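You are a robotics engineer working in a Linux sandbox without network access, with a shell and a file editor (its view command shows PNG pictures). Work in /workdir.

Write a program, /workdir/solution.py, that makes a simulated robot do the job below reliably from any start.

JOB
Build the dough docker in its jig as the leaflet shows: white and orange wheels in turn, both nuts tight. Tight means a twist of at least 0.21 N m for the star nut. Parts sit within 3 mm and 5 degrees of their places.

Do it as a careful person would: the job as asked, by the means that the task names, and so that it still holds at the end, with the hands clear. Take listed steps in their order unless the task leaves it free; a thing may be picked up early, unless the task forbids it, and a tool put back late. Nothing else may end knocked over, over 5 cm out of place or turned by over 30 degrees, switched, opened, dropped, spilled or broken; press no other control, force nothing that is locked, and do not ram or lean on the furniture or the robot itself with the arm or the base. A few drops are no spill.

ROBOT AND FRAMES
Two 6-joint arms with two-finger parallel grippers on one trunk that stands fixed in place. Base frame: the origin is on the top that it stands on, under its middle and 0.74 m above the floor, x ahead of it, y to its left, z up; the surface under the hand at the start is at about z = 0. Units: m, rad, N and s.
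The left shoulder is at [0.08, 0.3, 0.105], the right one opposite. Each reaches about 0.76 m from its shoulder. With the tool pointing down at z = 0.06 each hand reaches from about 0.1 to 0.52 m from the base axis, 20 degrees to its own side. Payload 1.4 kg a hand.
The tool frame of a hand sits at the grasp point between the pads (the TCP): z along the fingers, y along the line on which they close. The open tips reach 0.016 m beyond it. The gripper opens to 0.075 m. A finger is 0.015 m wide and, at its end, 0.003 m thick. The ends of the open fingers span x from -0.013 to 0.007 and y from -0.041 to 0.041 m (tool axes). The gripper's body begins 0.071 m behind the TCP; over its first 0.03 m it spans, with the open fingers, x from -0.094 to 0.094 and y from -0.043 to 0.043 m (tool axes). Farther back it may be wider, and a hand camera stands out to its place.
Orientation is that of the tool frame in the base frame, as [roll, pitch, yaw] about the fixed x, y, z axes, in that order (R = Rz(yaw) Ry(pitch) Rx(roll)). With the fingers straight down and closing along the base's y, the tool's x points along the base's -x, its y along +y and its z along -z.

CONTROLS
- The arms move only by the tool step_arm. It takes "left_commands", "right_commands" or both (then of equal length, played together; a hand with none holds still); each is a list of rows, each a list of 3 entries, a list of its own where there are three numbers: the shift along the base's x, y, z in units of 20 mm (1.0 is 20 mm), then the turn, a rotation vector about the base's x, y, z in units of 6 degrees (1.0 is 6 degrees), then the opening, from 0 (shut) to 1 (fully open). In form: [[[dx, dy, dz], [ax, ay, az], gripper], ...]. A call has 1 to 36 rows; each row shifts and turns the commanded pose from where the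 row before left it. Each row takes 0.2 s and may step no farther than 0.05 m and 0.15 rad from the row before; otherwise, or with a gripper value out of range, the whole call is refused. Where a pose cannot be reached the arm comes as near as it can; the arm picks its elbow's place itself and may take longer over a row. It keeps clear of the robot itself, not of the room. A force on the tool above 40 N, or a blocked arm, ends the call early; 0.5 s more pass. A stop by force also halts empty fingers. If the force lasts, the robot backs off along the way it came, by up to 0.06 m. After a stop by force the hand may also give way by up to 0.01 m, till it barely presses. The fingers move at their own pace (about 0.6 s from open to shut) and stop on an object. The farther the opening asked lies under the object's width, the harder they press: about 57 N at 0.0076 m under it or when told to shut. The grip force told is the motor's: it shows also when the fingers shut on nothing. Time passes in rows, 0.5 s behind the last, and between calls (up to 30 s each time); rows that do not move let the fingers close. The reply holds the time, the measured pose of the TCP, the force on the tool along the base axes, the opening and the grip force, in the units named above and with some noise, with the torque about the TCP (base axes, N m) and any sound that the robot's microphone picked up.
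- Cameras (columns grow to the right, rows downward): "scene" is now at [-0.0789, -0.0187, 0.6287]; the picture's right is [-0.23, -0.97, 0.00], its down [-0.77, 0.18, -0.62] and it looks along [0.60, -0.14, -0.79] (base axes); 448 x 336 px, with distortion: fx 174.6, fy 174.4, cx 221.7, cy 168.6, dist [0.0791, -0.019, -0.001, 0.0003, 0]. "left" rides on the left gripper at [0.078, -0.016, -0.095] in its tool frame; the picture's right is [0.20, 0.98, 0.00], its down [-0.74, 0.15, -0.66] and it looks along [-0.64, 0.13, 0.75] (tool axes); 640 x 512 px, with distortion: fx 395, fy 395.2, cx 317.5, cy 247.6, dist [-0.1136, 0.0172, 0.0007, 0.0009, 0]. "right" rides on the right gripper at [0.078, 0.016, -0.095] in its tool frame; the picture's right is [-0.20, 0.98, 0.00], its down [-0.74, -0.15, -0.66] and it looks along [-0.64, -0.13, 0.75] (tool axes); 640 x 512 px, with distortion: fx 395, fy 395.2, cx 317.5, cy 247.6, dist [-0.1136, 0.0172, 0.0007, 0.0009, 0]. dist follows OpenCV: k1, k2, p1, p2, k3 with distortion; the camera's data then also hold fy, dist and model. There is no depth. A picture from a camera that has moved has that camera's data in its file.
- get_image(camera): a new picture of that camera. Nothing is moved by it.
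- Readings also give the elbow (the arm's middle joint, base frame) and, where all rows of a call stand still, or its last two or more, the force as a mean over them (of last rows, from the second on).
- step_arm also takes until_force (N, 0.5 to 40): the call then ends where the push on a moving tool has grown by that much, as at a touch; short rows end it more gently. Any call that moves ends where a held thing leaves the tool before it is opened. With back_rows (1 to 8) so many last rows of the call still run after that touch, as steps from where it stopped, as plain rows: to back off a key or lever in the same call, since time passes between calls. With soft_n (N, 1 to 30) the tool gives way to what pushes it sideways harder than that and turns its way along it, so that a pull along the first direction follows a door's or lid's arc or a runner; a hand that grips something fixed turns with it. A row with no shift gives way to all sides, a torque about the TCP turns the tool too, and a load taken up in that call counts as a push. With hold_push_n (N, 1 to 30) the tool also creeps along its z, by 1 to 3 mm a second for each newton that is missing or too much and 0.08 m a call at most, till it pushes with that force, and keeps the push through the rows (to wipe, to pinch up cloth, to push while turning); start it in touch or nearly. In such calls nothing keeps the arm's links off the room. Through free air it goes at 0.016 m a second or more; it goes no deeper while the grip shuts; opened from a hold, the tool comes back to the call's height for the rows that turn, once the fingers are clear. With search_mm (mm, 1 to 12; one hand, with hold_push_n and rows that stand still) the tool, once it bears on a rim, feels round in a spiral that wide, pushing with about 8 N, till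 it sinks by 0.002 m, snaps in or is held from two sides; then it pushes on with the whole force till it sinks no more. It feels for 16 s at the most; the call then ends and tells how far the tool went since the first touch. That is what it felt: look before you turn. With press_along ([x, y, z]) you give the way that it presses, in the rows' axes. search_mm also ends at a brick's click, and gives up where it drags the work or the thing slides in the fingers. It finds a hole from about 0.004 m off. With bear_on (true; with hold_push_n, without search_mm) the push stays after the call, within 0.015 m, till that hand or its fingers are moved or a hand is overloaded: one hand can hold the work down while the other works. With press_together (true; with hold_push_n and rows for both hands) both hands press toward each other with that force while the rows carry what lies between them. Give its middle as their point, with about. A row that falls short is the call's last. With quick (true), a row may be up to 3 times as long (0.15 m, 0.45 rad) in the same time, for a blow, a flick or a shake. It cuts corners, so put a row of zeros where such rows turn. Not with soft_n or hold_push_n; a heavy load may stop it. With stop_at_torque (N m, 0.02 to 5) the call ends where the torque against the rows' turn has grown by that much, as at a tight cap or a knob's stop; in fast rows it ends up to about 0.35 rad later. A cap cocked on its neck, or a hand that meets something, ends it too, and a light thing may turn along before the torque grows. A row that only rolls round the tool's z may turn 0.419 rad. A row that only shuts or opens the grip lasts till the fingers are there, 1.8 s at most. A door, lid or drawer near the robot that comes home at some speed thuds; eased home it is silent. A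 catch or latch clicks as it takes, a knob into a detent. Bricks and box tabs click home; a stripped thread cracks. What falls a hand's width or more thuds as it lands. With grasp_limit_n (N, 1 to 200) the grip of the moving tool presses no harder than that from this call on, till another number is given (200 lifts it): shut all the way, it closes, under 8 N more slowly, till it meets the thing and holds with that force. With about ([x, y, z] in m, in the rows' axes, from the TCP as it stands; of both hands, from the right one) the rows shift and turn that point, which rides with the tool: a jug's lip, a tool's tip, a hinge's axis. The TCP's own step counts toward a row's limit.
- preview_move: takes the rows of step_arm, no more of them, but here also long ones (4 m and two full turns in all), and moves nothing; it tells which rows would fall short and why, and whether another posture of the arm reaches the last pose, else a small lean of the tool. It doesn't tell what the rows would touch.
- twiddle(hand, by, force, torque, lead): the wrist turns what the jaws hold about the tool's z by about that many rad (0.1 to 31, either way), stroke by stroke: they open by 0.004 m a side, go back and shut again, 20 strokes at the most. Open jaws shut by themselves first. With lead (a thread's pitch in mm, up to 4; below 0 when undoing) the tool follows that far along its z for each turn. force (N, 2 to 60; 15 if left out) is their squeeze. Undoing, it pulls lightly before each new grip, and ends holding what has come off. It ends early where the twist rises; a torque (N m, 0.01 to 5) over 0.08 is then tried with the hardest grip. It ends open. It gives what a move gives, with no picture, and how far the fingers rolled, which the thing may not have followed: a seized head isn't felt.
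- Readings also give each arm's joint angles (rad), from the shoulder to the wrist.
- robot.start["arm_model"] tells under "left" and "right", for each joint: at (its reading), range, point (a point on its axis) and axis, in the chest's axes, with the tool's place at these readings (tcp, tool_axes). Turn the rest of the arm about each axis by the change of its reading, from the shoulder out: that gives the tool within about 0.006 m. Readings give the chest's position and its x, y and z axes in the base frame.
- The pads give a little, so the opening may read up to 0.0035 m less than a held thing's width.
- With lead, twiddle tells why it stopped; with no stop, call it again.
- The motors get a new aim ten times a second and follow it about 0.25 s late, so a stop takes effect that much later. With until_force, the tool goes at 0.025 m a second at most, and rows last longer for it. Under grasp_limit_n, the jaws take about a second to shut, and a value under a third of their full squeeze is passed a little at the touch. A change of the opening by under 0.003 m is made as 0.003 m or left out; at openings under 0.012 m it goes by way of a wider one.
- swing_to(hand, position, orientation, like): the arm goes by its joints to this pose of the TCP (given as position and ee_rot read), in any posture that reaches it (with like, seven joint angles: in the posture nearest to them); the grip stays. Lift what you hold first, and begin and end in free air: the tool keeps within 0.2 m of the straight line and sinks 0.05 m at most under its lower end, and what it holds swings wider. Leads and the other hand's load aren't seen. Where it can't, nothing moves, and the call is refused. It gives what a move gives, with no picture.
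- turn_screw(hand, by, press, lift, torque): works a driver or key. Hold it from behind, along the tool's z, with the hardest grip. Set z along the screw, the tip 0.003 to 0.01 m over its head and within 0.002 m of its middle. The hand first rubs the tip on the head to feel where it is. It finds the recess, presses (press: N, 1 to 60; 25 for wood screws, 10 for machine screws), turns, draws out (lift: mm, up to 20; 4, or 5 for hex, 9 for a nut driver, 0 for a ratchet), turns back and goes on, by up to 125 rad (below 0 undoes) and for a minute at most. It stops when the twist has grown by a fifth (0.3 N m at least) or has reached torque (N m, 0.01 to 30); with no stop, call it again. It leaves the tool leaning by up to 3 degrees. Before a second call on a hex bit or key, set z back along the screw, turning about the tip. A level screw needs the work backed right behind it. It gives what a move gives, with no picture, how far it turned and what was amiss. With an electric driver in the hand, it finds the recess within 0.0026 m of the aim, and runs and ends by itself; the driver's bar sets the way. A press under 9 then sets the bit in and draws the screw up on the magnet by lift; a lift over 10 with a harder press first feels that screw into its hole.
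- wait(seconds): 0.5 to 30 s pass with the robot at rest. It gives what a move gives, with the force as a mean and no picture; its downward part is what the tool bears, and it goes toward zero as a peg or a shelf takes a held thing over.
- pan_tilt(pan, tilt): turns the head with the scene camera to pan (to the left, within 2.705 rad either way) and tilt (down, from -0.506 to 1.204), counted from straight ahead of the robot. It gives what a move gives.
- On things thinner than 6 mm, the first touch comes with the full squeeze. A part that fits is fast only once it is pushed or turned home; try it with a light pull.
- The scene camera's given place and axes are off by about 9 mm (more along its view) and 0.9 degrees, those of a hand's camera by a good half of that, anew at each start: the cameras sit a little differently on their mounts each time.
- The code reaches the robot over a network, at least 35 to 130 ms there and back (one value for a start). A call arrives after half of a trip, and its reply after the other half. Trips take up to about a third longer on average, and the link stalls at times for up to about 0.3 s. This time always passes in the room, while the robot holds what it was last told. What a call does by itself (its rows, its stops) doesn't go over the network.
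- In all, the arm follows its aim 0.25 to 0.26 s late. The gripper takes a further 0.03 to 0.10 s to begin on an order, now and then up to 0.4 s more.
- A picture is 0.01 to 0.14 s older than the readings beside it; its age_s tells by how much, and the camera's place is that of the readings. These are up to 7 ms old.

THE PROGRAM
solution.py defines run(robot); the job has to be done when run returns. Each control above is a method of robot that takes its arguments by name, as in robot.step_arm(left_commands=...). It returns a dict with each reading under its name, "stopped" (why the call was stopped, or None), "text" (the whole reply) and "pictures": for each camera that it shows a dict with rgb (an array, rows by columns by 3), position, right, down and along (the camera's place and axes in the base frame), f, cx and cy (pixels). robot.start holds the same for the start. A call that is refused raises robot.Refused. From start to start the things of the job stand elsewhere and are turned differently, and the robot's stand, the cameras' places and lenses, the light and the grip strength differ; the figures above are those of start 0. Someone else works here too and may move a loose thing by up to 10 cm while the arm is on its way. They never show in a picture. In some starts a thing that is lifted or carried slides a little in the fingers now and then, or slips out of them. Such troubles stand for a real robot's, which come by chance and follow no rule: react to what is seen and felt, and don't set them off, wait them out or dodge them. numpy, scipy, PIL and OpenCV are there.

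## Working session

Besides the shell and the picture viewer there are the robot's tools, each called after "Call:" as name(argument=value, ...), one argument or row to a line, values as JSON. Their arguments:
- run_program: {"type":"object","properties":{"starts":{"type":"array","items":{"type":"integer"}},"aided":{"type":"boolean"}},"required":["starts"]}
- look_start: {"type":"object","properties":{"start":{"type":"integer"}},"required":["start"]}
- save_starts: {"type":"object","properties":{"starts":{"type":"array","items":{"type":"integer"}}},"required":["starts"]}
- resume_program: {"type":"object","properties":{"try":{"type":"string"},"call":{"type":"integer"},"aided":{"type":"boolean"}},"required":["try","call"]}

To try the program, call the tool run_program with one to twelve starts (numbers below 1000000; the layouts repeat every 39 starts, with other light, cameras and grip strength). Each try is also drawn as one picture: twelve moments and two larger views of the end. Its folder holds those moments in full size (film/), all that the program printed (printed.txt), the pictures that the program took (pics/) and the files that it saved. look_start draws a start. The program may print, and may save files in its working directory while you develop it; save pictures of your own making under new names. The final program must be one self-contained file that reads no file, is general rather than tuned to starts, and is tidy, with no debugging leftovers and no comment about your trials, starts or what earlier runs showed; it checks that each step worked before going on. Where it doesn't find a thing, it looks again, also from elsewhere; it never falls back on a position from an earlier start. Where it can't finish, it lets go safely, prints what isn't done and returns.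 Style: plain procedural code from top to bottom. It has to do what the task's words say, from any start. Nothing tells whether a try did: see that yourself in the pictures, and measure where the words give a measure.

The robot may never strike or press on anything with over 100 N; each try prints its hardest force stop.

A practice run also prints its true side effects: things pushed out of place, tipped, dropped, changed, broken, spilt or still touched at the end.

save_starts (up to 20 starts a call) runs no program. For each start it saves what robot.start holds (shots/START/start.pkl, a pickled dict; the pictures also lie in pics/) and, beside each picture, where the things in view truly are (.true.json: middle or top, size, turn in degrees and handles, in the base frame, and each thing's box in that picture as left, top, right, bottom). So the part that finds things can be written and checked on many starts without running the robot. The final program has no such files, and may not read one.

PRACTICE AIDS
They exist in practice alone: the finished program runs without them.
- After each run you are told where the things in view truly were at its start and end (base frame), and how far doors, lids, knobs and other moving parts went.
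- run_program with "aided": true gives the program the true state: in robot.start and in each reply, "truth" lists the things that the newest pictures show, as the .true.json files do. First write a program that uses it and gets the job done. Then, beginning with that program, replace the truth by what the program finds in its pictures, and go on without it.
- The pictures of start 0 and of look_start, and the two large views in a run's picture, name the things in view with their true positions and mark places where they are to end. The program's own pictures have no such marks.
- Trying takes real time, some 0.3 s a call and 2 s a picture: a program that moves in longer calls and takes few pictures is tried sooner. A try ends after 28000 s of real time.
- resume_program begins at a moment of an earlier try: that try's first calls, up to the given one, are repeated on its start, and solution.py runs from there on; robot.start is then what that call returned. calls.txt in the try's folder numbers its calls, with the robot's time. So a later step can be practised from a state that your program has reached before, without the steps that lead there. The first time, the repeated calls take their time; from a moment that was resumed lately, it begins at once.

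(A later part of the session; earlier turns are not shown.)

```bash
cd /workdir && ls -la . src dev runs && cat src/a_kin.py src/b_shapes.py
```

```text
.:
total 92
drwxr-xr-x  9 agent agent  4096 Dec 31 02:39 .
drwxr-xr-x 22 root  root   4096 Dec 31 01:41 ..
drwxr-xr-x  2 agent agent  4096 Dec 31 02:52 __pycache__
drwxr-xr-x  2 agent agent  4096 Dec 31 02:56 dev
drwxr-xr-x  2 agent agent  4096 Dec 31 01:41 pics
drwxr-xr-x 17 agent agent  4096 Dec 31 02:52 runs
drwxr-xr-x 42 agent agent  4096 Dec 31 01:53 shots
-rw-r--r--  1 agent agent 54309 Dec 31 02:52 solution.py
drwxr-xr-x  2 agent agent  4096 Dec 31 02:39 src
drwxr-xr-x  3 agent agent  4096 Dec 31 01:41 start0

dev:
total 1290212
drwxr-xr-x 2 agent agent      4096 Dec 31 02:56 .
drwxr-xr-x 9 agent agent      4096 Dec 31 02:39 ..
-rw-r--r-- 1 agent agent       430 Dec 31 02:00 ba1.py
-rw-r--r-- 1 agent agent      2911 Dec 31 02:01 ba2.py
-rw-r--r-- 1 agent agent      2453 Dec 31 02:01 ba3.py
-rw-r--r-- 1 agent agent      1519 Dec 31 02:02 ba4.py
-rw-r--r-- 1 agent agent      2243 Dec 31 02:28 dims.py
-rw-r--r-- 1 agent agent       961 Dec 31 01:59 gen1.py
-rw-r--r-- 1 agent agent      3836 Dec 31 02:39 h.py
-rw-r--r-- 1 agent agent      2052 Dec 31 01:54 kin.py
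-rw-r--r-- 1 agent agent      2765 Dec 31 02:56 ld.py
-rw-r--r-- 1 agent agent      1678 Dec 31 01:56 lib0.py
-rw-r--r-- 1 agent agent      1994 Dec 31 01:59 lib1.py
-rw-r--r-- 1 agent agent   2314880 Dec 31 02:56 m.png
-rw-r--r-- 1 agent agent   3081973 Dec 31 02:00 m2.png
-rw-r--r-- 1 agent agent      4098 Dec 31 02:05 meas.py
-rw-r--r-- 1 agent agent      4018 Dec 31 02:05 meas2.py
-rwxr-xr-x 1 agent agent       127 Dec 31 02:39 mk.sh
-rw-r--r-- 1 agent agent       734 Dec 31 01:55 mont.py
-rw-r--r-- 1 agent agent  32475115 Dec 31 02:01 obs1.pkl
-rw-r--r-- 1 agent agent  32483364 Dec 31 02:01 obs2.pkl
-rw-r--r-- 1 agent agent      8719 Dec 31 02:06 obs3.pkl
-rw-r--r-- 1 agent agent 815852414 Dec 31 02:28 old7.pkl
-rw-r--r-- 1 agent agent 429823847 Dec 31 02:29 old7b.pkl
-rw-r--r-- 1 agent agent       637 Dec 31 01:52 ov.py
-rw-r--r-- 1 agent agent   2446937 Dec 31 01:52 ov0.png
-rw-r--r-- 1 agent agent   2458963 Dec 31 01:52 ov1.png
-rw-r--r-- 1 agent agent       890 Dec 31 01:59 poses.txt
-rw-r--r-- 1 agent agent       641 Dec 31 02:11 t1.py
-rw-r--r-- 1 agent agent      1779 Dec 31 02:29 t10.py
-rw-r--r-- 1 agent agent       320 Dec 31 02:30 t11.py
-rw-r--r-- 1 agent agent      1413 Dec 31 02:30 t12.py
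-rw-r--r-- 1 agent agent       562 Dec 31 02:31 t13.py
-rw-r--r-- 1 agent agent      2951 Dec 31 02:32 t14.py
-rw-r--r-- 1 agent agent       720 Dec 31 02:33 t15.py
-rw-r--r-- 1 agent agent       918 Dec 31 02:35 t16.py
-rw-r--r-- 1 agent agent      1264 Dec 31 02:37 t17.py
-rw-r--r-- 1 agent agent      2902 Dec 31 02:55 t18.py
-rw-r--r-- 1 agent agent       689 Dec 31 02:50 t19.py
-rw-r--r-- 1 agent agent       705 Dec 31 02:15 t2.py
-rw-r--r-- 1 agent agent       741 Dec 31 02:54 t20.py
-rw-r--r-- 1 agent agent      1103 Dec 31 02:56 t21.py
-rw-r--r-- 1 agent agent      2607 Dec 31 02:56 t22.py
-rw-r--r-- 1 agent agent       681 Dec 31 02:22 t3.py
-rw-r--r-- 1 agent agent      1019 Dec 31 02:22 t4.py
-rw-r--r-- 1 agent agent      2043 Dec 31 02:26 t5.py
-rw-r--r-- 1 agent agent      1144 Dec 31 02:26 t6.py
-rw-r--r-- 1 agent agent       734 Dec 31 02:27 t7.py
-rw-r--r-- 1 agent agent       508 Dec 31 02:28 t8.py
-rw-r--r-- 1 agent agent      1083 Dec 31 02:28 t9.py
-rw-r--r-- 1 agent agent       885 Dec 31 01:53 tab.py
-rw-r--r-- 1 agent agent      2005 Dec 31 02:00 vis.py
-rw-r--r-- 1 agent agent       949 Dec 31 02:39 x_cal.py
-rw-r--r-- 1 agent agent      2132 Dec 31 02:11 x_ctl.py
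-rw-r--r-- 1 agent agent      1325 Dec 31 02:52 x_fric.py
-rw-r--r-- 1 agent agent      1714 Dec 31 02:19 x_survey.py

runs:
total 68
drwxr-xr-x 17 agent agent 4096 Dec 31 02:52 .
drwxr-xr-x  9 agent agent 4096 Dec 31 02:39 ..
drwxr-xr-x  3 agent agent 4096 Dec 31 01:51 002_start1
drwxr-xr-x  4 agent agent 4096 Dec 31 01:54 004_start3
drwxr-xr-x  4 agent agent 4096 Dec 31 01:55 005_start3
drwxr-xr-x  4 agent agent 4096 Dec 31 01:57 006_start3
drwxr-xr-x  4 agent agent 4096 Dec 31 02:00 007_start3
drwxr-xr-x  4 agent agent 4096 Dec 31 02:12 008_start3
drwxr-xr-x  4 agent agent 4096 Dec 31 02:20 009_start0
drwxr-xr-x  4 agent agent 4096 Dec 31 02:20 009_start33
drwxr-xr-x  4 agent agent 4096 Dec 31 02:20 009_start34
drwxr-xr-x  4 agent agent 4096 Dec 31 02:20 009_start5
drwxr-xr-x  4 agent agent 4096 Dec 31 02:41 010_start33
drwxr-xr-x  4 agent agent 4096 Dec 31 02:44 010_start34
drwxr-xr-x  3 agent agent 4096 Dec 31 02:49 011_start33
drwxr-xr-x  3 agent agent 4096 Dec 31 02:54 012_start33
drwxr-xr-x  2 agent agent 4096 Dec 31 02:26 old7

src:
total 68
drwxr-xr-x 2 agent agent  4096 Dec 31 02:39 .
drwxr-xr-x 9 agent agent  4096 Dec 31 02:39 ..
-rw-r--r-- 1 agent agent  4005 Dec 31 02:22 a_kin.py
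-rw-r--r-- 1 agent agent  6084 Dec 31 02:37 b_shapes.py
-rw-r--r-- 1 agent agent  7471 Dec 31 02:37 c_motion.py
-rw-r--r-- 1 agent agent 13214 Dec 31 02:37 d_vision.py
-rw-r--r-- 1 agent agent  4427 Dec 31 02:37 e_calib.py
-rw-r--r-- 1 agent agent  5759 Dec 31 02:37 f_plan.py
-rw-r--r-- 1 agent agent  8188 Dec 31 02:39 g_survey.py
import numpy as np
import cv2
from scipy.spatial import ConvexHull
from scipy.spatial.transform import Rotation

DEG = np.pi / 180
X, Y, Z = np.eye(3)
HANDS = ("left", "right")

# ---------------------------------------------------------------- kinematics
# Joint angles are counted about +z, +y, +y, +y, +z, +x from the pose in which the upper arm
# stands upright and the tool points ahead. A pose is a 4 x 4 matrix, lengths are in metres.

BASE = {"left": np.array([0.06, 0.3, 0.0]), "right": np.array([0.06, -0.3, 0.0])}
SIGNS = {"left": np.array([-1, 1, 1, 1, 1, -1]), "right": np.array([1, 1, 1, 1, -1, 1])}
AXES = np.array([Z, Y, Y, Y, Z, X])
LINKS = np.array([[0, 0, 0], [0.02, 0, 0.105], [0, 0, 0.264], [0.245, 0, 0.06], [0.074, 0, 0], [0, 0, 0]])
WRIST = np.array([-0.044, 0, -0.1663])
TOOL_AT_ZERO = np.array([-Z, Y, X]).T
LOW = np.array([-2.58, -1.536, -1.535, -1.536, -1.535, -2.059])
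HIGH = np.array([2.58, 2.059, 1.483, 1.536, 1.535, 2.059])


def turn(axis, angle):
    """Rotation matrices about a unit axis, for one angle or an array of them."""
    k = np.cross(np.eye(3), axis)
    angle = np.asarray(angle, float)[..., None, None]
    return np.eye(3) + np.sin(angle) * k + (1 - np.cos(angle)) * (k @ k)


def pose(position=(0, 0, 0), rotation=np.eye(3)):
    position, rotation = np.asarray(position, float), np.asarray(rotation, float)
    out = np.zeros(np.broadcast_shapes(position.shape[:-1], rotation.shape[:-2]) + (4, 4))
    out[..., :3, :3], out[..., :3, 3], out[..., 3, 3] = rotation, position, 1
    return out


def inverse(t):
    back = np.swapaxes(t[..., :3, :3], -1, -2)
    return pose(-(back @ t[..., :3, 3:])[..., 0], back)


def apply(t, points):
    return np.asarray(points, float) @ np.swapaxes(t[..., :3, :3], -1, -2) + t[..., None, :3, 3].reshape(
        t.shape[:-2] + (1,) * (np.ndim(points) > 1) + (3,))


def rotvec(rotation):
    return Rotation.from_matrix(rotation).as_rotvec()


def rotmat(vector):
    return Rotation.from_rotvec(vector).as_matrix()


def chain(hand, q):
    """Tool pose, joint places and joint axes for joint angles of shape (..., 6)."""
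    q = np.asarray(q, float)
    rotation, place, places, axes = np.eye(3), BASE[hand] + np.zeros(q.shape[:-1] + (3,)), [], []
    for i in range(6):
        place = place + rotation @ LINKS[i]
        rotation = rotation @ turn(AXES[i], q[..., i])
        places.append(place)
        axes.append(rotation @ AXES[i])
    rotation = rotation @ TOOL_AT_ZERO
    return pose(place - rotation @ WRIST, rotation), np.stack(places, -2), np.stack(axes, -2)


def forward(hand, q):
    return chain(hand, q)[0]


def backward(hand, tool):
    """Joint angles (elbow up) for tool poses; NaN where the arm is too short."""
    wrist = tool[..., :3, 3] + tool[..., :3, :3] @ WRIST - BASE[hand]
    q1 = np.arctan2(wrist[..., 1], wrist[..., 0])
    m = turn(Z, -q1) @ tool[..., :3, :3] @ TOOL_AT_ZERO.T
    pitch = np.arctan2(-m[..., 2, 0], m[..., 0, 0])
    q5 = np.arcsin(np.clip(m[..., 1, 0], -1, 1))
    q6 = np.arctan2(-m[..., 1, 2], m[..., 1, 1])
    ahead = np.hypot(wrist[..., 0], wrist[..., 1]) - LINKS[1, 0] - LINKS[4, 0] * np.cos(pitch)
    up = wrist[..., 2] - LINKS[1, 2] + LINKS[4, 0] * np.sin(pitch)
    upper, fore = LINKS[2, 2], np.linalg.norm(LINKS[3])
    cosine = (ahead ** 2 + up ** 2 - upper ** 2 - fore ** 2) / (2 * upper * fore)
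    bend = np.arccos(np.where(np.abs(cosine) < 1, cosine, np.nan))
    q2 = np.arctan2(ahead, up) - np.arctan2(fore * np.sin(bend), upper + fore * np.cos(bend))
    q3 = bend - np.arctan2(LINKS[3, 0], LINKS[3, 2])
    return np.stack([q1, q2, q3, pitch - q2 - q3, q5, q6], -1)


def joint_margin(q):
    return np.nan_to_num(np.minimum(q - LOW, HIGH - q).min(-1), nan=-9)


def read_pose(reply, hand):
    return pose(reply[hand + "_position"], Rotation.from_euler("xyz", reply[hand + "_ee_rot"]).as_matrix())


def read_joints(reply, hand):
    return SIGNS[hand] * (np.delete(reply[hand + "_joint angles"], 2) - [0, 0, np.pi / 2, 0, np.pi / 2, 0])


# ---------------------------------------------------------------- shapes of the things
# A shape is a union of convex solids, each given by its corners in millimetres. It holds their
# planes, points along their edges (for fitting to pictures) and points on their skin.

def box(xs, ys, zs):
    return np.array([(x, y, z) for x in xs for y in ys for z in zs], float)


def lathe(*profile, sides=24):
    """Corners of a round solid about z from (radius, height) pairs."""
    angle = np.arange(sides) * 2 * np.pi / sides
    around = np.c_[np.cos(angle), np.sin(angle), 0 * angle] * (1 + 3.6 / sides ** 2)
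    return np.vstack([radius * around + height * Z for radius, height in profile])


def along_x(corners, height):
    return corners[:, [2, 0, 1]] + height * Z


def edge_points(a, b, normal, other_normal, spacing):
    """Rows of point, direction, both face normals and whether the edge is sharp."""
    length = np.linalg.norm(b - a)
    n = max(1, round(length / spacing))
    return [np.r_[a + (b - a) * (i + 0.5) / n, (b - a) / length, normal, other_normal, abs(normal @ other_normal) < 0.5]
            for i in range(n)]


def shape(*solids, holes=(), spacing=3.0):
    """`holes` are the outlines of openings in faces that look up."""
    planes, edges, skin = [], [], []
    for corners in solids:
        hull = ConvexHull(corners)
        planes.append(np.unique(hull.equations.round(6), axis=0))
        for face, (triangle, neighbours) in enumerate(zip(corners[hull.simplices], hull.neighbors)):
            normal = hull.equations[face, :3]
            for k, other in enumerate(neighbours):
                if other > face and normal @ hull.equations[other, :3] < 0.9999:
                    edges += edge_points(*np.delete(triangle, k, 0), normal, hull.equations[other, :3], spacing)
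            n = int(np.ptp(triangle, axis=0).max() / 3) + 1
            i, j = np.tril_indices(n + 1)
            skin.append(np.c_[n - i, i - j, j] @ triangle / n)
    for outline in holes:
        for a, b in zip(outline, np.roll(outline, 1, 0)):
            edges += edge_points(a, b, Z, Z, 3.0)
    edges, corners = np.array(edges), np.vstack(solids) / 1000
    edges[:, 12] += (edges[:, 6:9] == edges[:, 9:12]).all(1)
    edges[:, :3] /= 1000
    return {"planes": np.vstack(planes) * [1, 1, 1, 0.001], "starts": np.cumsum([0] + [len(p) for p in planes[:-1]]),
            "edges": edges, "skin": thinned(np.vstack([corners, np.vstack(skin) / 1000]), 0.003),
            "solids": [solid / 1000 for solid in solids],
            "middle": (corners.min(0) + corners.max(0)) / 2, "half": np.ptp(corners, axis=0) / 2}


def thinned(points, spacing):
    return points[np.sort(np.unique((points / spacing).round(), axis=0, return_index=True)[1])]


def square(x, z, side):
    return np.array([[-1, -1, 0], [1, -1, 0], [1, 1, 0], [-1, 1, 0]]) * side / 2 + [x, 0, z]


def star(radius, z):
    angle = np.arange(36) * 10 * DEG
    return np.c_[np.cos(angle), np.sin(angle), 0 * angle] * (radius - 0.85 * np.cos(6 * angle))[:, None] + z * Z


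def finger(side):
    """One finger in the tool frame, as it stands when the gripper is shut."""
    # height, near and far edge in x, pad and back in y
    levels = [(16, 5.5, -6.3, 0.2, 3.0), (-6, 3.9, -25.7, 0.7, 8.0), (-39.5, 4.1, -52, 3.4, 21.5), (-60, 4, -85, 5, 25)]
    cuts = [np.array([(near, pad, z), (near, back, z), (far, pad, z), (far, pad + 2, z)]) * [1, side, 1]
            for z, near, far, pad, back in levels]
    return shape(*[np.vstack(cuts[i:i + 2]) for i in range(3)], spacing=2.5)


POCKETS = (-0.0585, -0.0035)
SHAPES = {
    "jig": shape(box((-98.5, 98.5), (-48, 48), (0, 17.4)), box((73.2, 88.8), (-19.7, 19.7), (17, 70)),
                 box((73.2, 88.8), (-19.7, -12.5), (69, 89.6)), box((73.2, 88.8), (12.5, 19.7), (69, 89.6)),
                 holes=[square(1000 * x, 17.4, 15.1) for x in POCKETS]
                 + [lathe((3.9, 18.8), sides=10) + [x, y, 0] for x in (-85.7, 85.7) for y in (-36.2, 36.2)], spacing=5),
    "rack": shape(box((-85, 85), (-34, 34), (0, 24)), holes=[square(x, 24, 17.4) for x in (-60, -15)], spacing=5),
    "bolt": shape(box((-7, 7), (-7, 7), (0, 6)), lathe((4, 5), (4, 147.5), (2.5, 150), sides=16)),
    "side arm": shape(box((-40.8, 40.8), (-11.8, 11.8), (0, 8)),
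                      holes=[lathe((4.6, 8), sides=12) + [x, 0, 0] for x in (-27.5, 27.5)]),
    "wheel": shape(lathe((15, 0), (15, 22)),
                   *[along_x(lathe((2.75, 14), (1.22, 28.5), sides=8), 11) @ turn(Z, i * 36 * DEG).T for i in range(10)]),
    "handle": shape(lathe((8.8, 0), (8.8, 112)), along_x(lathe((6.4, 8), (6.4, 31), sides=16), 56),
                    along_x(lathe((6.4, 29.5), (10.8, 42), (10.8, 115), (7.3, 120.5), sides=16), 56)),
    "nut": shape(np.vstack([star(15.07, 6.5), star(15.07, 14.8), star(13.9, 16)]), lathe((8, 0), (8, 7.5), sides=12),
                 holes=[lathe((3.9, 16), sides=10)]),
}
FINGERS = {side: finger(side) for side in (-1, 1)}
PALM = shape(box((-94, 10), (-50, 50), (-100, -59)), spacing=8)


def gripper(width):
    """The gripper's shapes with their poses in the tool frame."""
    return [(FINGERS[side], pose(side * width / 2 * Y)) for side in (-1, 1)] + [(PALM, np.eye(4))]


def distance_to(model, points):
    """Signed distance (a slight underestimate near corners) of points given in the shape's frame."""
    heights = points @ model["planes"][:, :3].T + model["planes"][:, 3]
    return np.maximum.reduceat(heights, model["starts"], -1).min(-1)


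def hidden(model, eye, points, margin):
    """Which points the shape, grown by the margin, hides from the eye."""
    at_eye = model["planes"][:, :3] @ eye + model["planes"][:, 3] - margin
    at_point = points @ model["planes"][:, :3].T + model["planes"][:, 3] - margin
    crossing = at_eye / (at_eye - at_point + 1e-12)
    enter = np.where(at_eye > 0, np.where(at_point > 0, 2, crossing), 0)
    leave = np.where((at_eye <= 0) & (at_point > 0), crossing, 1)
    return (np.maximum.reduceat(enter, model["starts"], 1) < np.minimum.reduceat(leave, model["starts"], 1)).any(1)
```

```bash
cd /workdir && cat src/c_motion.py src/d_vision.py
```

```text
# ---------------------------------------------------------------- moving the soft arms
# A link stands at motor angle + offset + flex under gravity + backlash. A motor stops short of
# its command by a friction lag, which is learned for both directions and fed forward.

ARM = {hand: {
    "errors": np.zeros((4, 6)),  # rows: offsets, flex, backlash, camera mount
    "slack": np.zeros(6),
    "lag": np.array([[0.5, 1.0, 1.1, 1.3, 1.0, 0.85]] * 2) * DEG,
    "grip": 1.0, "held": None} for hand in HANDS}
BACKLASH = np.array([0.15, 0.04, 0.03, 0.05, 0.08, 0.08]) * DEG


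def gravity_torque(hand, q):
    tool, places, axes = chain(hand, q)
    masses = ((0.9, 1, places[..., 2, :]), (0.7, 2, places[..., 3, :]), (0.6, 3, places[..., 4, :]),
              (0.8, 5, apply(tool, [-0.03, 0, -0.1])))
    return sum(9.8 * mass * (np.arange(6) <= last) * np.cross(axes, where[..., None, :] - places)[..., 2]
               for mass, last, where in masses)


def link_errors(hand, q, slack):
    offset, flex, backlash = ARM[hand]["errors"][:3]
    return offset + flex * gravity_torque(hand, q) + (BACKLASH + backlash) * slack


def joints(hand):
    """The links' true angles now."""
    arm = ARM[hand]
    return arm["motors"] + link_errors(hand, arm["motors"], arm["slack"])


def tool_pose(hand):
    return forward(hand, joints(hand))


def follow_motors(arm, motors):
    arm["slack"] = np.clip(arm["slack"] - (motors - arm["motors"]) / BACKLASH, -1, 1)
    arm["motors"] = motors


def take_readings(reply):
    for hand, arm in ARM.items():
        motors = backward(hand, read_pose(reply, hand))
        if not np.abs(motors - read_joints(reply, hand)).max() < DEG:
            motors = read_joints(reply, hand)
        arm.setdefault("motors", motors)
        follow_motors(arm, motors)
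        arm["width"] = reply[hand + "_width"]
        arm["reply"] = reply


def reset_command(robot, hand):
    """Makes the commanded pose known again: it is set to where the hand is."""
    reply = ARM[hand]["reply"]
    ARM[hand]["command"] = read_pose(reply, hand)
    take_readings(robot.swing_to(hand=hand, position=reply[hand + "_position"], orientation=reply[hand + "_ee_rot"],
                                 like=reply[hand + "_joint angles"]))


def play(robot, hand, commands):
    """Sends joint commands as rows. False if the robot cut them short."""
    arm, rows = ARM[hand], []
    for goal in forward(hand, np.clip(commands, LOW + 0.002, HIGH - 0.002)):
        shift = goal[:3, 3] - arm["command"][:3, 3]
        spin = rotvec(goal[:3, :3] @ arm["command"][:3, :3].T)
        n = int(max(np.linalg.norm(shift) / 0.049, np.linalg.norm(spin) / 0.148)) + 1
        rows += [[(shift / n / 0.02).tolist(), (spin / n / (6 * DEG)).tolist(), float(arm["grip"])]] * n
        arm["command"] = goal
    for first in range(0, len(rows), 36):
        reply = robot.step_arm(**{hand + "_commands": rows[first:first + 36]})
        if reply["stopped"] or "out of reach" in reply["text"]:
            print("cut short:", reply["stopped"] or reply["text"].split("time_s")[0])
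            take_readings(reply)
            reset_command(robot, hand)
            return False
    arm["reply"] = reply
    return True


def follow(robot, hand, path, learn=False, push=0.0):
    """Takes the links through a path of true joint angles, one per row, against the friction lag."""
    arm = ARM[hand]
    path = np.atleast_2d(path)
    links = np.vstack([joints(hand), path])
    way = np.zeros_like(path)
    rest = links[0].copy()
    for i, q in enumerate(path):
        moves = np.abs(q - rest) > 0.06 * DEG
        way[i] = np.where(moves, np.sign(q - rest), way[i - 1] if i else 0)
        rest[moves] = q[moves]
    motors = path - link_errors(hand, path - arm["errors"][0], np.where(way, -way, arm["slack"]))
    commands = motors + way * np.where(way > 0, arm["lag"][1], arm["lag"][0])
    lead = commands[0] - (path[0] - links[0])
    commands = np.vstack([lead, commands, commands[-1] + push])
    before = arm["motors"]
    if not play(robot, hand, commands):
        return False
    for i in range(len(motors) - 2):
        follow_motors(arm, motors[i])
    take_readings(arm["reply"])
    if learn:
        lag = (commands[-1] - arm["motors"]) * way[-1]
        moved = (arm["motors"] - before) * way[-1] > 0.3 * DEG
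        for j in np.flatnonzero(moved | (lag > np.where(way[-1] > 0, arm["lag"][1], arm["lag"][0]))):
            side = int(way[-1, j] > 0)
            arm["lag"][side, j] += 0.3 * np.clip(lag[j] - arm["lag"][side, j], -0.5 * DEG, 0.5 * DEG)
    return True


def joint_line(hand, start, goal, speed=0.035):
    """An eased straight line in joint space, with at most `speed` metres a row."""
    tools = forward(hand, np.linspace(start, goal, 9))
    length = max(np.linalg.norm(np.diff(tools[:, :3, 3], axis=0), axis=1).sum(), 0.3 * np.abs(goal - start).max())
    n = int(1.5 * length / speed) + 2
    share = np.linspace(0, 1, n + 1)[1:, None]
    return start + (goal - start) * share ** 2 * (3 - 2 * share)


def straight_line(hand, goal, speed, start=None):
    """Joint angles along a straight line of the tool, with at most `speed` metres a row."""
    start = tool_pose(hand) if start is None else start
    shift, spin = goal[:3, 3] - start[:3, 3], rotvec(goal[:3, :3] @ start[:3, :3].T)
    n = int(max(np.linalg.norm(shift), 0.15 * np.linalg.norm(spin)) / speed) + 1
    share = np.linspace(0, 1, n + 1)[1:, None]
    return backward(hand, pose(start[:3, 3] + share * shift, rotmat(share * spin) @ start[:3, :3]))


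def slide(robot, hand, goal, speed=0.008):
    path = straight_line(hand, goal, speed)
    return np.isfinite(path).all() and follow(robot, hand, path)


def settle(robot, hand, goal, point=(0, 0, 0.012), tolerance=(0.6, 0.6, 0.8), tries=8):
    """Brings a point of the hand to where it is at the goal pose, to within so many millimetres.

    A sticking joint cannot make a tiny step, so each try moves only the joints that help most,
    and a wrist joint takes a run-up.
    """
    weights = np.r_[1000 / np.array(tolerance), [1 / (0.8 * DEG)] * 3]
    for attempt in range(tries + 1):
        q = joints(hand)
        tool, places, axes = chain(hand, q)
        here = apply(tool, point)
        miss = weights * np.r_[apply(goal, point) - here, rotvec(goal[:3, :3] @ tool[:3, :3].T)]
        if miss @ miss < 1.5 or attempt == tries:
            return miss @ miss < 6
        slopes = weights[:, None] * np.c_[np.cross(axes, here - places), axes].T
        best = (np.inf, None)
        for choice in range(1, 64):
            used = choice >> np.arange(6) & 1
            step = np.linalg.lstsq(slopes * used, miss, rcond=None)[0] * used
            step[:3] = np.sign(step[:3]) * np.maximum(np.abs(step[:3]), 0.22 * DEG)
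            cost = ((miss - slopes @ step) ** 2).sum() + ((slopes * used * 0.1 * DEG) ** 2).sum()
            best = min(best, (cost, step), key=lambda option: option[0])
        step = best[1]
        run_up = np.sign(step) * (np.abs(step) < 0.35 * DEG) * (np.arange(6) > 2) * 0.6 * DEG
        path = [q + step - run_up] * 3 * int(run_up.any()) + [q + step - run_up / 2, q + step]
        if not follow(robot, hand, path, learn=True):
            return False


def set_grip(robot, hand, width):
    ARM[hand]["grip"] = min(width / 0.075, 1.0)
    take_readings(robot.step_arm(**{hand + "_commands": [[[0, 0, 0], [0, 0, 0], float(ARM[hand]["grip"])]]}))
    return ARM[hand]["width"]


# ---------------------------------------------------------------- seeing

MOUNT = {"left": pose([0.0778, -0.0161, -0.0946], turn(Z, 78.3 * DEG) @ turn(X, -41.03 * DEG)),
         "right": pose([0.0779, 0.0161, -0.0952], turn(Z, 101.7 * DEG) @ turn(X, -41.03 * DEG))}
# Colours relative to the table's, as logarithms of red / green, green / blue and green.
COLOURS = {"table": [(0, 0, 0.2), (0, 0, -0.1), (0, 0.05, -0.45)], "white": [(-0.14, -0.26, 0.2), (-0.14, -0.26, -0.15)],
           "orange": [(0.44, 0.43, -0.5)], "blue": [(-0.58, -0.8, -0.55)],
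           "black": [(-0.15, -0.3, -0.8), (-0.15, -0.3, -1.3)], "brown": [(0.1, -0.17, -0.9)], "wood": [(0.14, 0.1, -0.3)]}


def nudged(t, step):
    """A pose shifted and turned in its own axes by the six numbers of `step`."""
    return t @ pose(step[:3], rotmat(step[3:]))


def difference(t, other):
    between = inverse(t) @ other
    return np.concatenate([between[..., :3, 3], rotvec(between[..., :3, :3])], -1)


def mount(hand):
    return nudged(MOUNT[hand], ARM[hand]["errors"][3])


def place_view(view):
    hand = view["hand"]
    view["tool"] = forward(hand, view["motors"] + link_errors(hand, view["motors"], view["slack"]))
    view["camera"] = view["tool"] @ mount(hand)


def to_pixels(view, points):
    """Pixels of points given in the base frame; far outside the picture if they are out of sight."""
    local = apply(inverse(view["camera"]), points)
    depth = np.maximum(local[:, 2], 1e-4)
    x, y = local[:, 0] / depth, local[:, 1] / depth
    r = np.minimum(x * x + y * y, 3)
    k1, k2, p1, p2 = view["dist"][:4]
    scale = 1 + k1 * r + k2 * r * r
    return np.c_[x * scale + 2 * p1 * x * y + p2 * (r + 2 * x * x),
                 y * scale + p1 * (r + 2 * y * y) + 2 * p2 * x * y] * view["lens"][[0, 1], [0, 1]] + view["lens"][:2, 2]


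def on_level(view, pixels, height):
    """Where the rays through pixels meet a level plane; NaN above the horizon."""
    flat = cv2.undistortPoints(np.array(pixels, float).reshape(-1, 1, 2), view["lens"], view["dist"])[:, 0]
    rays = np.c_[flat, np.ones(len(flat))] @ view["camera"][:3, :3].T
    reach = (height - view["camera"][2, 3]) / rays[:, 2]
    return view["camera"][:3, 3] + rays * np.where(reach > 0, reach, np.nan)[:, None]


def in_picture(pixels, border=4):
    return ((pixels > border) & (pixels < np.array([639, 511]) - border)).all(1)


def make_view(hand, picture):
    arm = ARM[hand]
    camera = pose(picture["position"], Rotation.from_matrix(
        np.array([picture["right"], picture["down"], picture["along"]]).T).as_matrix())
    view = {"hand": hand, "motors": backward(hand, camera @ inverse(MOUNT[hand])), "slack": arm["slack"].copy(),
            "width": arm["width"], "dist": np.array(picture["dist"], float), "sightings": [],
            "lens": np.array([[picture["f"], 0, picture["cx"]], [0, picture["fy"], picture["cy"]], [0, 0, 1]])}
    place_view(view)
    rgb = cv2.GaussianBlur(np.asarray(picture["rgb"], np.float32), (0, 0), 0.7) + 3
    smooth = np.log(cv2.GaussianBlur(rgb, (0, 0), 0.9))
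    tones = np.dstack([smooth[..., 0] - smooth[..., 1], smooth[..., 1] - smooth[..., 2], smooth[..., 1]])
    sample = tones[::4, ::4].reshape(-1, 3)
    woody = sample[(sample[:, 0] + sample[:, 1] > 0.3) & (sample[:, 1] > 0.18) & (sample[:, 1] < 0.75)]
    woody = woody[woody[:, 2] >= np.median(woody[:, 2]) - 0.15] if len(woody) else woody
    if len(woody) > 2500 or "table" not in arm:
        arm["table"] = np.median(woody if len(woody) else sample, axis=0)
    tones = (tones - arm["table"]).astype(np.float32)
    gaps = [np.min([((tones - np.float32(c)) ** 2) @ np.float32([1, 1, 0.12]) for c in shades], axis=0)
            for shades in COLOURS.values()]
    view["colours"], view["tones"] = np.argmin(gaps, axis=0), tones
    view["image"] = np.sqrt(rgb / np.float32(np.exp(arm["table"][2])))
    return view


def unhidden(view, model, where, points, blockers):
    """Which points of a shape at a pose are in sight of the camera."""
    eye = view["camera"][:3, 3]
    world = apply(where, points)
    keep = in_picture(to_pixels(view, world))
    for other, place, margin in [(model, where, -0.0003)] + [(*blocker, 0.0012) for blocker in blockers]:
        back = inverse(place)
        keep[keep] = ~hidden(other, apply(back, eye), apply(back, world[keep]), margin)
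    return keep


def visible_edges(view, model, where, blockers):
    edges = model["edges"]
    rays = apply(inverse(where), view["camera"][:3, 3]) - edges[:, :3]
    rays /= np.linalg.norm(rays, axis=1)[:, None]
    one, other = (rays * edges[:, 6:9]).sum(1), (rays * edges[:, 9:12]).sum(1)
    drawn = (one * other < 0) | (edges[:, 12] > 0) & (np.minimum(one, other) > 0.2)
    edges = edges[drawn & (np.abs((rays * edges[:, 3:6]).sum(1)) < 0.95)]
    return edges[unhidden(view, model, where, edges[:, :3], blockers)]


def edge_pixels(view, where, edges):
    pixels = to_pixels(view, apply(where, edges[:, :3]))
    along = to_pixels(view, apply(where, edges[:, :3] + 1e-4 * edges[:, 3:6])) - pixels
    return pixels, along[:, ::-1] * [-1, 1] / np.linalg.norm(along, axis=1)[:, None]


def nearest_edges(view, pixels, normals, reach):
    """Offset along each normal to the likeliest edge in the picture, and that edge's clearness (0 to 1)."""
    offsets = np.arange(-np.ceil(2 * reach) - 1, np.ceil(2 * reach) + 1.1, 0.5)
    line = pixels[:, None] + offsets[:, None] * normals[:, None]
    profile = sum(cv2.remap(view["image"], (line + side * normals[:, None, ::-1] * [-1, 1]).astype(np.float32), None,
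                            cv2.INTER_LINEAR, borderMode=cv2.BORDER_REPLICATE) for side in (-1, 0, 1)) / 3
    slope = np.linalg.norm(profile[:, 2:] - profile[:, :-2], axis=2)
    left, middle, right = slope[:, :-2], slope[:, 1:-1], slope[:, 2:]
    peak = offsets[2:-2] + 0.25 * (left - right) / np.minimum(left - 2 * middle + right, -1e-9)
    clear = np.where((middle >= left) & (middle >= right), middle ** 2 / (middle ** 2 + 0.035 ** 2), 0)
    pick = np.arange(len(pixels)), (clear * np.sqrt(middle) * np.exp(-0.5 * (peak / reach) ** 2)).argmax(1)
    return np.where(clear[pick] > 0, peak[pick], 0), clear[pick]


def refine(view, model, where, expected, spread, blockers=(), reach=3.0):
    """Fits a shape's edges to the picture. `spread` tells how far it may lie from the expected pose."""
    for reach in np.geomspace(reach, 0.9, 7):
        edges = visible_edges(view, model, where, blockers)
        if len(edges) < 12:
            return None
        pixels, normals = edge_pixels(view, where, edges)
        offsets, clear = nearest_edges(view, pixels, normals, reach)
        moves = [np.tile(axis, (len(edges), 1)) for axis in np.eye(3)] + [np.cross(a, edges[:, :3]) for a in np.eye(3)]
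        slopes = np.array([((to_pixels(view, apply(where, edges[:, :3] + 1e-5 * move)) - pixels) * normals).sum(1)
                           for move in moves]).T / 1e-5
        trust = clear * np.where(edges[:, 2] < 0.0005, 0.15, 1) / 0.7 ** 2
        step = np.zeros(6)
        for _ in range(3):
            weights = trust / (1 + ((offsets - slopes @ step) / (0.7 * reach)) ** 2) ** 2
            information, pull = slopes.T @ (slopes * weights[:, None]), slopes.T @ (weights * offsets)
            step = np.linalg.solve(information + np.diag(spread ** -2.0), pull + difference(where, expected) / spread ** 2)
        where = nudged(where, step)
    misses = offsets - slopes @ step
    return {"pose": where, "information": information, "pull": pull - information @ step, "count": len(edges),
            "score": np.mean(clear * (np.abs(misses) < 1.0)), "debug": (pixels, normals, misses, clear, edges), "slopes": slopes}


def edge_maps(view):
    """How clear an edge there is near each pixel, for eight directions of its normal."""
    if "edge maps" not in view:
        image = cv2.GaussianBlur(view["image"], (0, 0), 1.0)
        dx, dy = (cv2.Sobel(image, -1, *order) / 8 for order in ((1, 0), (0, 1)))
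        xx, xy, yy = (dx * dx).sum(2), (dx * dy).sum(2), (dy * dy).sum(2)
        maps = []
        for angle in np.arange(8) * np.pi / 8:
            c, s = np.cos(angle, dtype=np.float32), np.sin(angle, dtype=np.float32)
            across = c * c * xx + 2 * c * s * xy + s * s * yy
            maps.append(np.maximum(3 * across - 2 * (xx + yy), 0) / (xx + yy + np.float32(0.02 ** 2)))
        view["edge maps"] = np.array(maps)
    return view["edge maps"]


def colour_map(view, colour):
    return (view["colours"] == list(COLOURS).index(colour)).astype(np.float32)


def inner_pixels(view, model, where, blockers=()):
    """Rows and columns of pixels that surely show the shape at this pose."""
    mask = np.zeros((512, 640), np.uint8)
    for corners in model["solids"]:
        outline = cv2.convexHull(np.clip(to_pixels(view, apply(where, corners)), -5000, 5000).round().astype(np.int32))
        cv2.fillConvexPoly(mask, outline, 1)
    points = model["skin"][unhidden(view, model, where, model["skin"], blockers)]
    u, v = to_pixels(view, apply(where, points)).round().astype(int).T
    inside = cv2.erode(mask, np.ones((7, 7)))[v, u] > 0
    return v[inside], u[inside]


def colour_share(view, model, where, colour, blockers=()):
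    shown = colour_map(view, colour)[inner_pixels(view, model, where, blockers)]
    return shown.sum() / (len(shown) + 2)


def search(view, model, guess, radius, yaws=(0,), colour=None, blockers=()):
    """The pose near a guess, shifted level and turned about the vertical, that matches the picture best."""
    centre = apply(guess, model["skin"].mean(0))
    spot = to_pixels(view, centre[None])
    reach = int(min(radius * view["lens"][0, 0] / np.linalg.norm(centre - view["camera"][:3, 3]), 70)) + 1
    maps = edge_maps(view)
    if colour:
        maps = maps * (0.3 + 0.7 * cv2.dilate(colour_map(view, colour), np.ones((5, 5))))
    maps = np.pad(maps, ((0, 0), (reach, reach), (reach, reach)))
    best = (0, None)
    for yaw in yaws:
        where = pose(centre) @ pose(rotation=turn(Z, yaw)) @ pose(-centre) @ guess
        edges = visible_edges(view, model, where, blockers)
        if len(edges) < 12:
            continue
        pixels, normals = edge_pixels(view, where, edges[::1 + len(edges) // 150])
        bins = np.round(np.arctan2(normals[:, 1], normals[:, 0]) * 8 / np.pi).astype(int) % 8
        votes = sum(maps[b, v:v + 2 * reach + 1, u:u + 2 * reach + 1] for b, (u, v) in zip(bins, pixels.round().astype(int)))
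        votes = cv2.GaussianBlur(votes, (0, 0), 0.8) / (len(pixels) + 10)
        _, score, _, shift = cv2.minMaxLoc(votes)
        if score > best[0]:
            rays = on_level(view, np.vstack([spot, spot + shift - reach]), centre[2])
            best = (score, pose(rays[1] - rays[0]) @ where)
    return best[1] if best[1] is not None and np.isfinite(best[1]).all() else None


def blobs(view, colour, height, least, most):
    """Middles (at a height) of the patches of a colour that are between `least` and `most` square millimetres big."""
    mask = cv2.morphologyEx(colour_map(view, colour).astype(np.uint8), cv2.MORPH_OPEN, np.ones((5, 5)))
    _, _, stats, middles = cv2.connectedComponentsWithStats(mask)
    found = []
    for area, spot in zip(stats[1:, 4], on_level(view, middles, height)[1:]):
        size = area * (1000 * np.linalg.norm(spot - view["camera"][:3, 3]) / view["lens"][0, 0]) ** 2
        if least < size < most and 0 < spot[0] < 0.68 and abs(spot[1]) < 0.9:
            found.append(spot)
    return found


# For each kind: middle height, apparent size (mm2), yaws to try (degrees), search radius.
LOOKS = {"jig": (0.02, 17000, range(-45, 46, 3), 0.06), "rack": (0.02, 11000, range(-45, 46, 3), 0.06),
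         "handle": (0.08, 3500, range(-45, 46, 5), 0.06), "side arm": (0.006, 1900, range(-90, 90, 6), 0.015),
         "wheel": (0.014, 1100, range(0, 36, 6), 0.008), "nut": (0.012, 750, range(0, 60, 15), 0.006)}
KINDS = (("wheel", "white"), ("wheel", "orange"), ("side arm", "blue"), ("nut", "black"))


def standing(sink, lean):
    """How far a thing on the table may lie from a first guess."""
    return np.array([0.02, 0.02, sink, lean, lean, 0.3])


def fit_near(view, kind, colour, guess, radius, yaws, spread, blockers=()):
    """The fitted thing near a guess, or None if the picture does not bear it out."""
    model = SHAPES[kind]
    where = search(view, model, guess, radius, yaws, colour, blockers)
    fit = None if where is None else refine(view, model, where, where, spread, blockers, 3 + 250 * min(spread[2], 0.02))
    if fit and fit["score"] > 0.5 and colour_share(view, model, fit["pose"], colour, blockers) > 0.5:
        return dict(fit, kind=kind, colour=colour)
    return None


def detect(view, kind, colour, spread, blockers=()):
    """All things of a kind that stand on the table in this view."""
    height, size, yaws, radius = LOOKS[kind]
    middle = SHAPES[kind]["skin"].mean(0) * [1, 1, 0] - 0.021 * (kind == "handle") * Z
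    fits = [fit_near(view, kind, colour, pose(spot * [1, 1, 0] - middle), radius, np.array(yaws) * DEG, spread, blockers)
            for spot in blobs(view, colour, height, 0.4 * size, 2.2 * size)]
    return [fit for fit in fits if fit]
```

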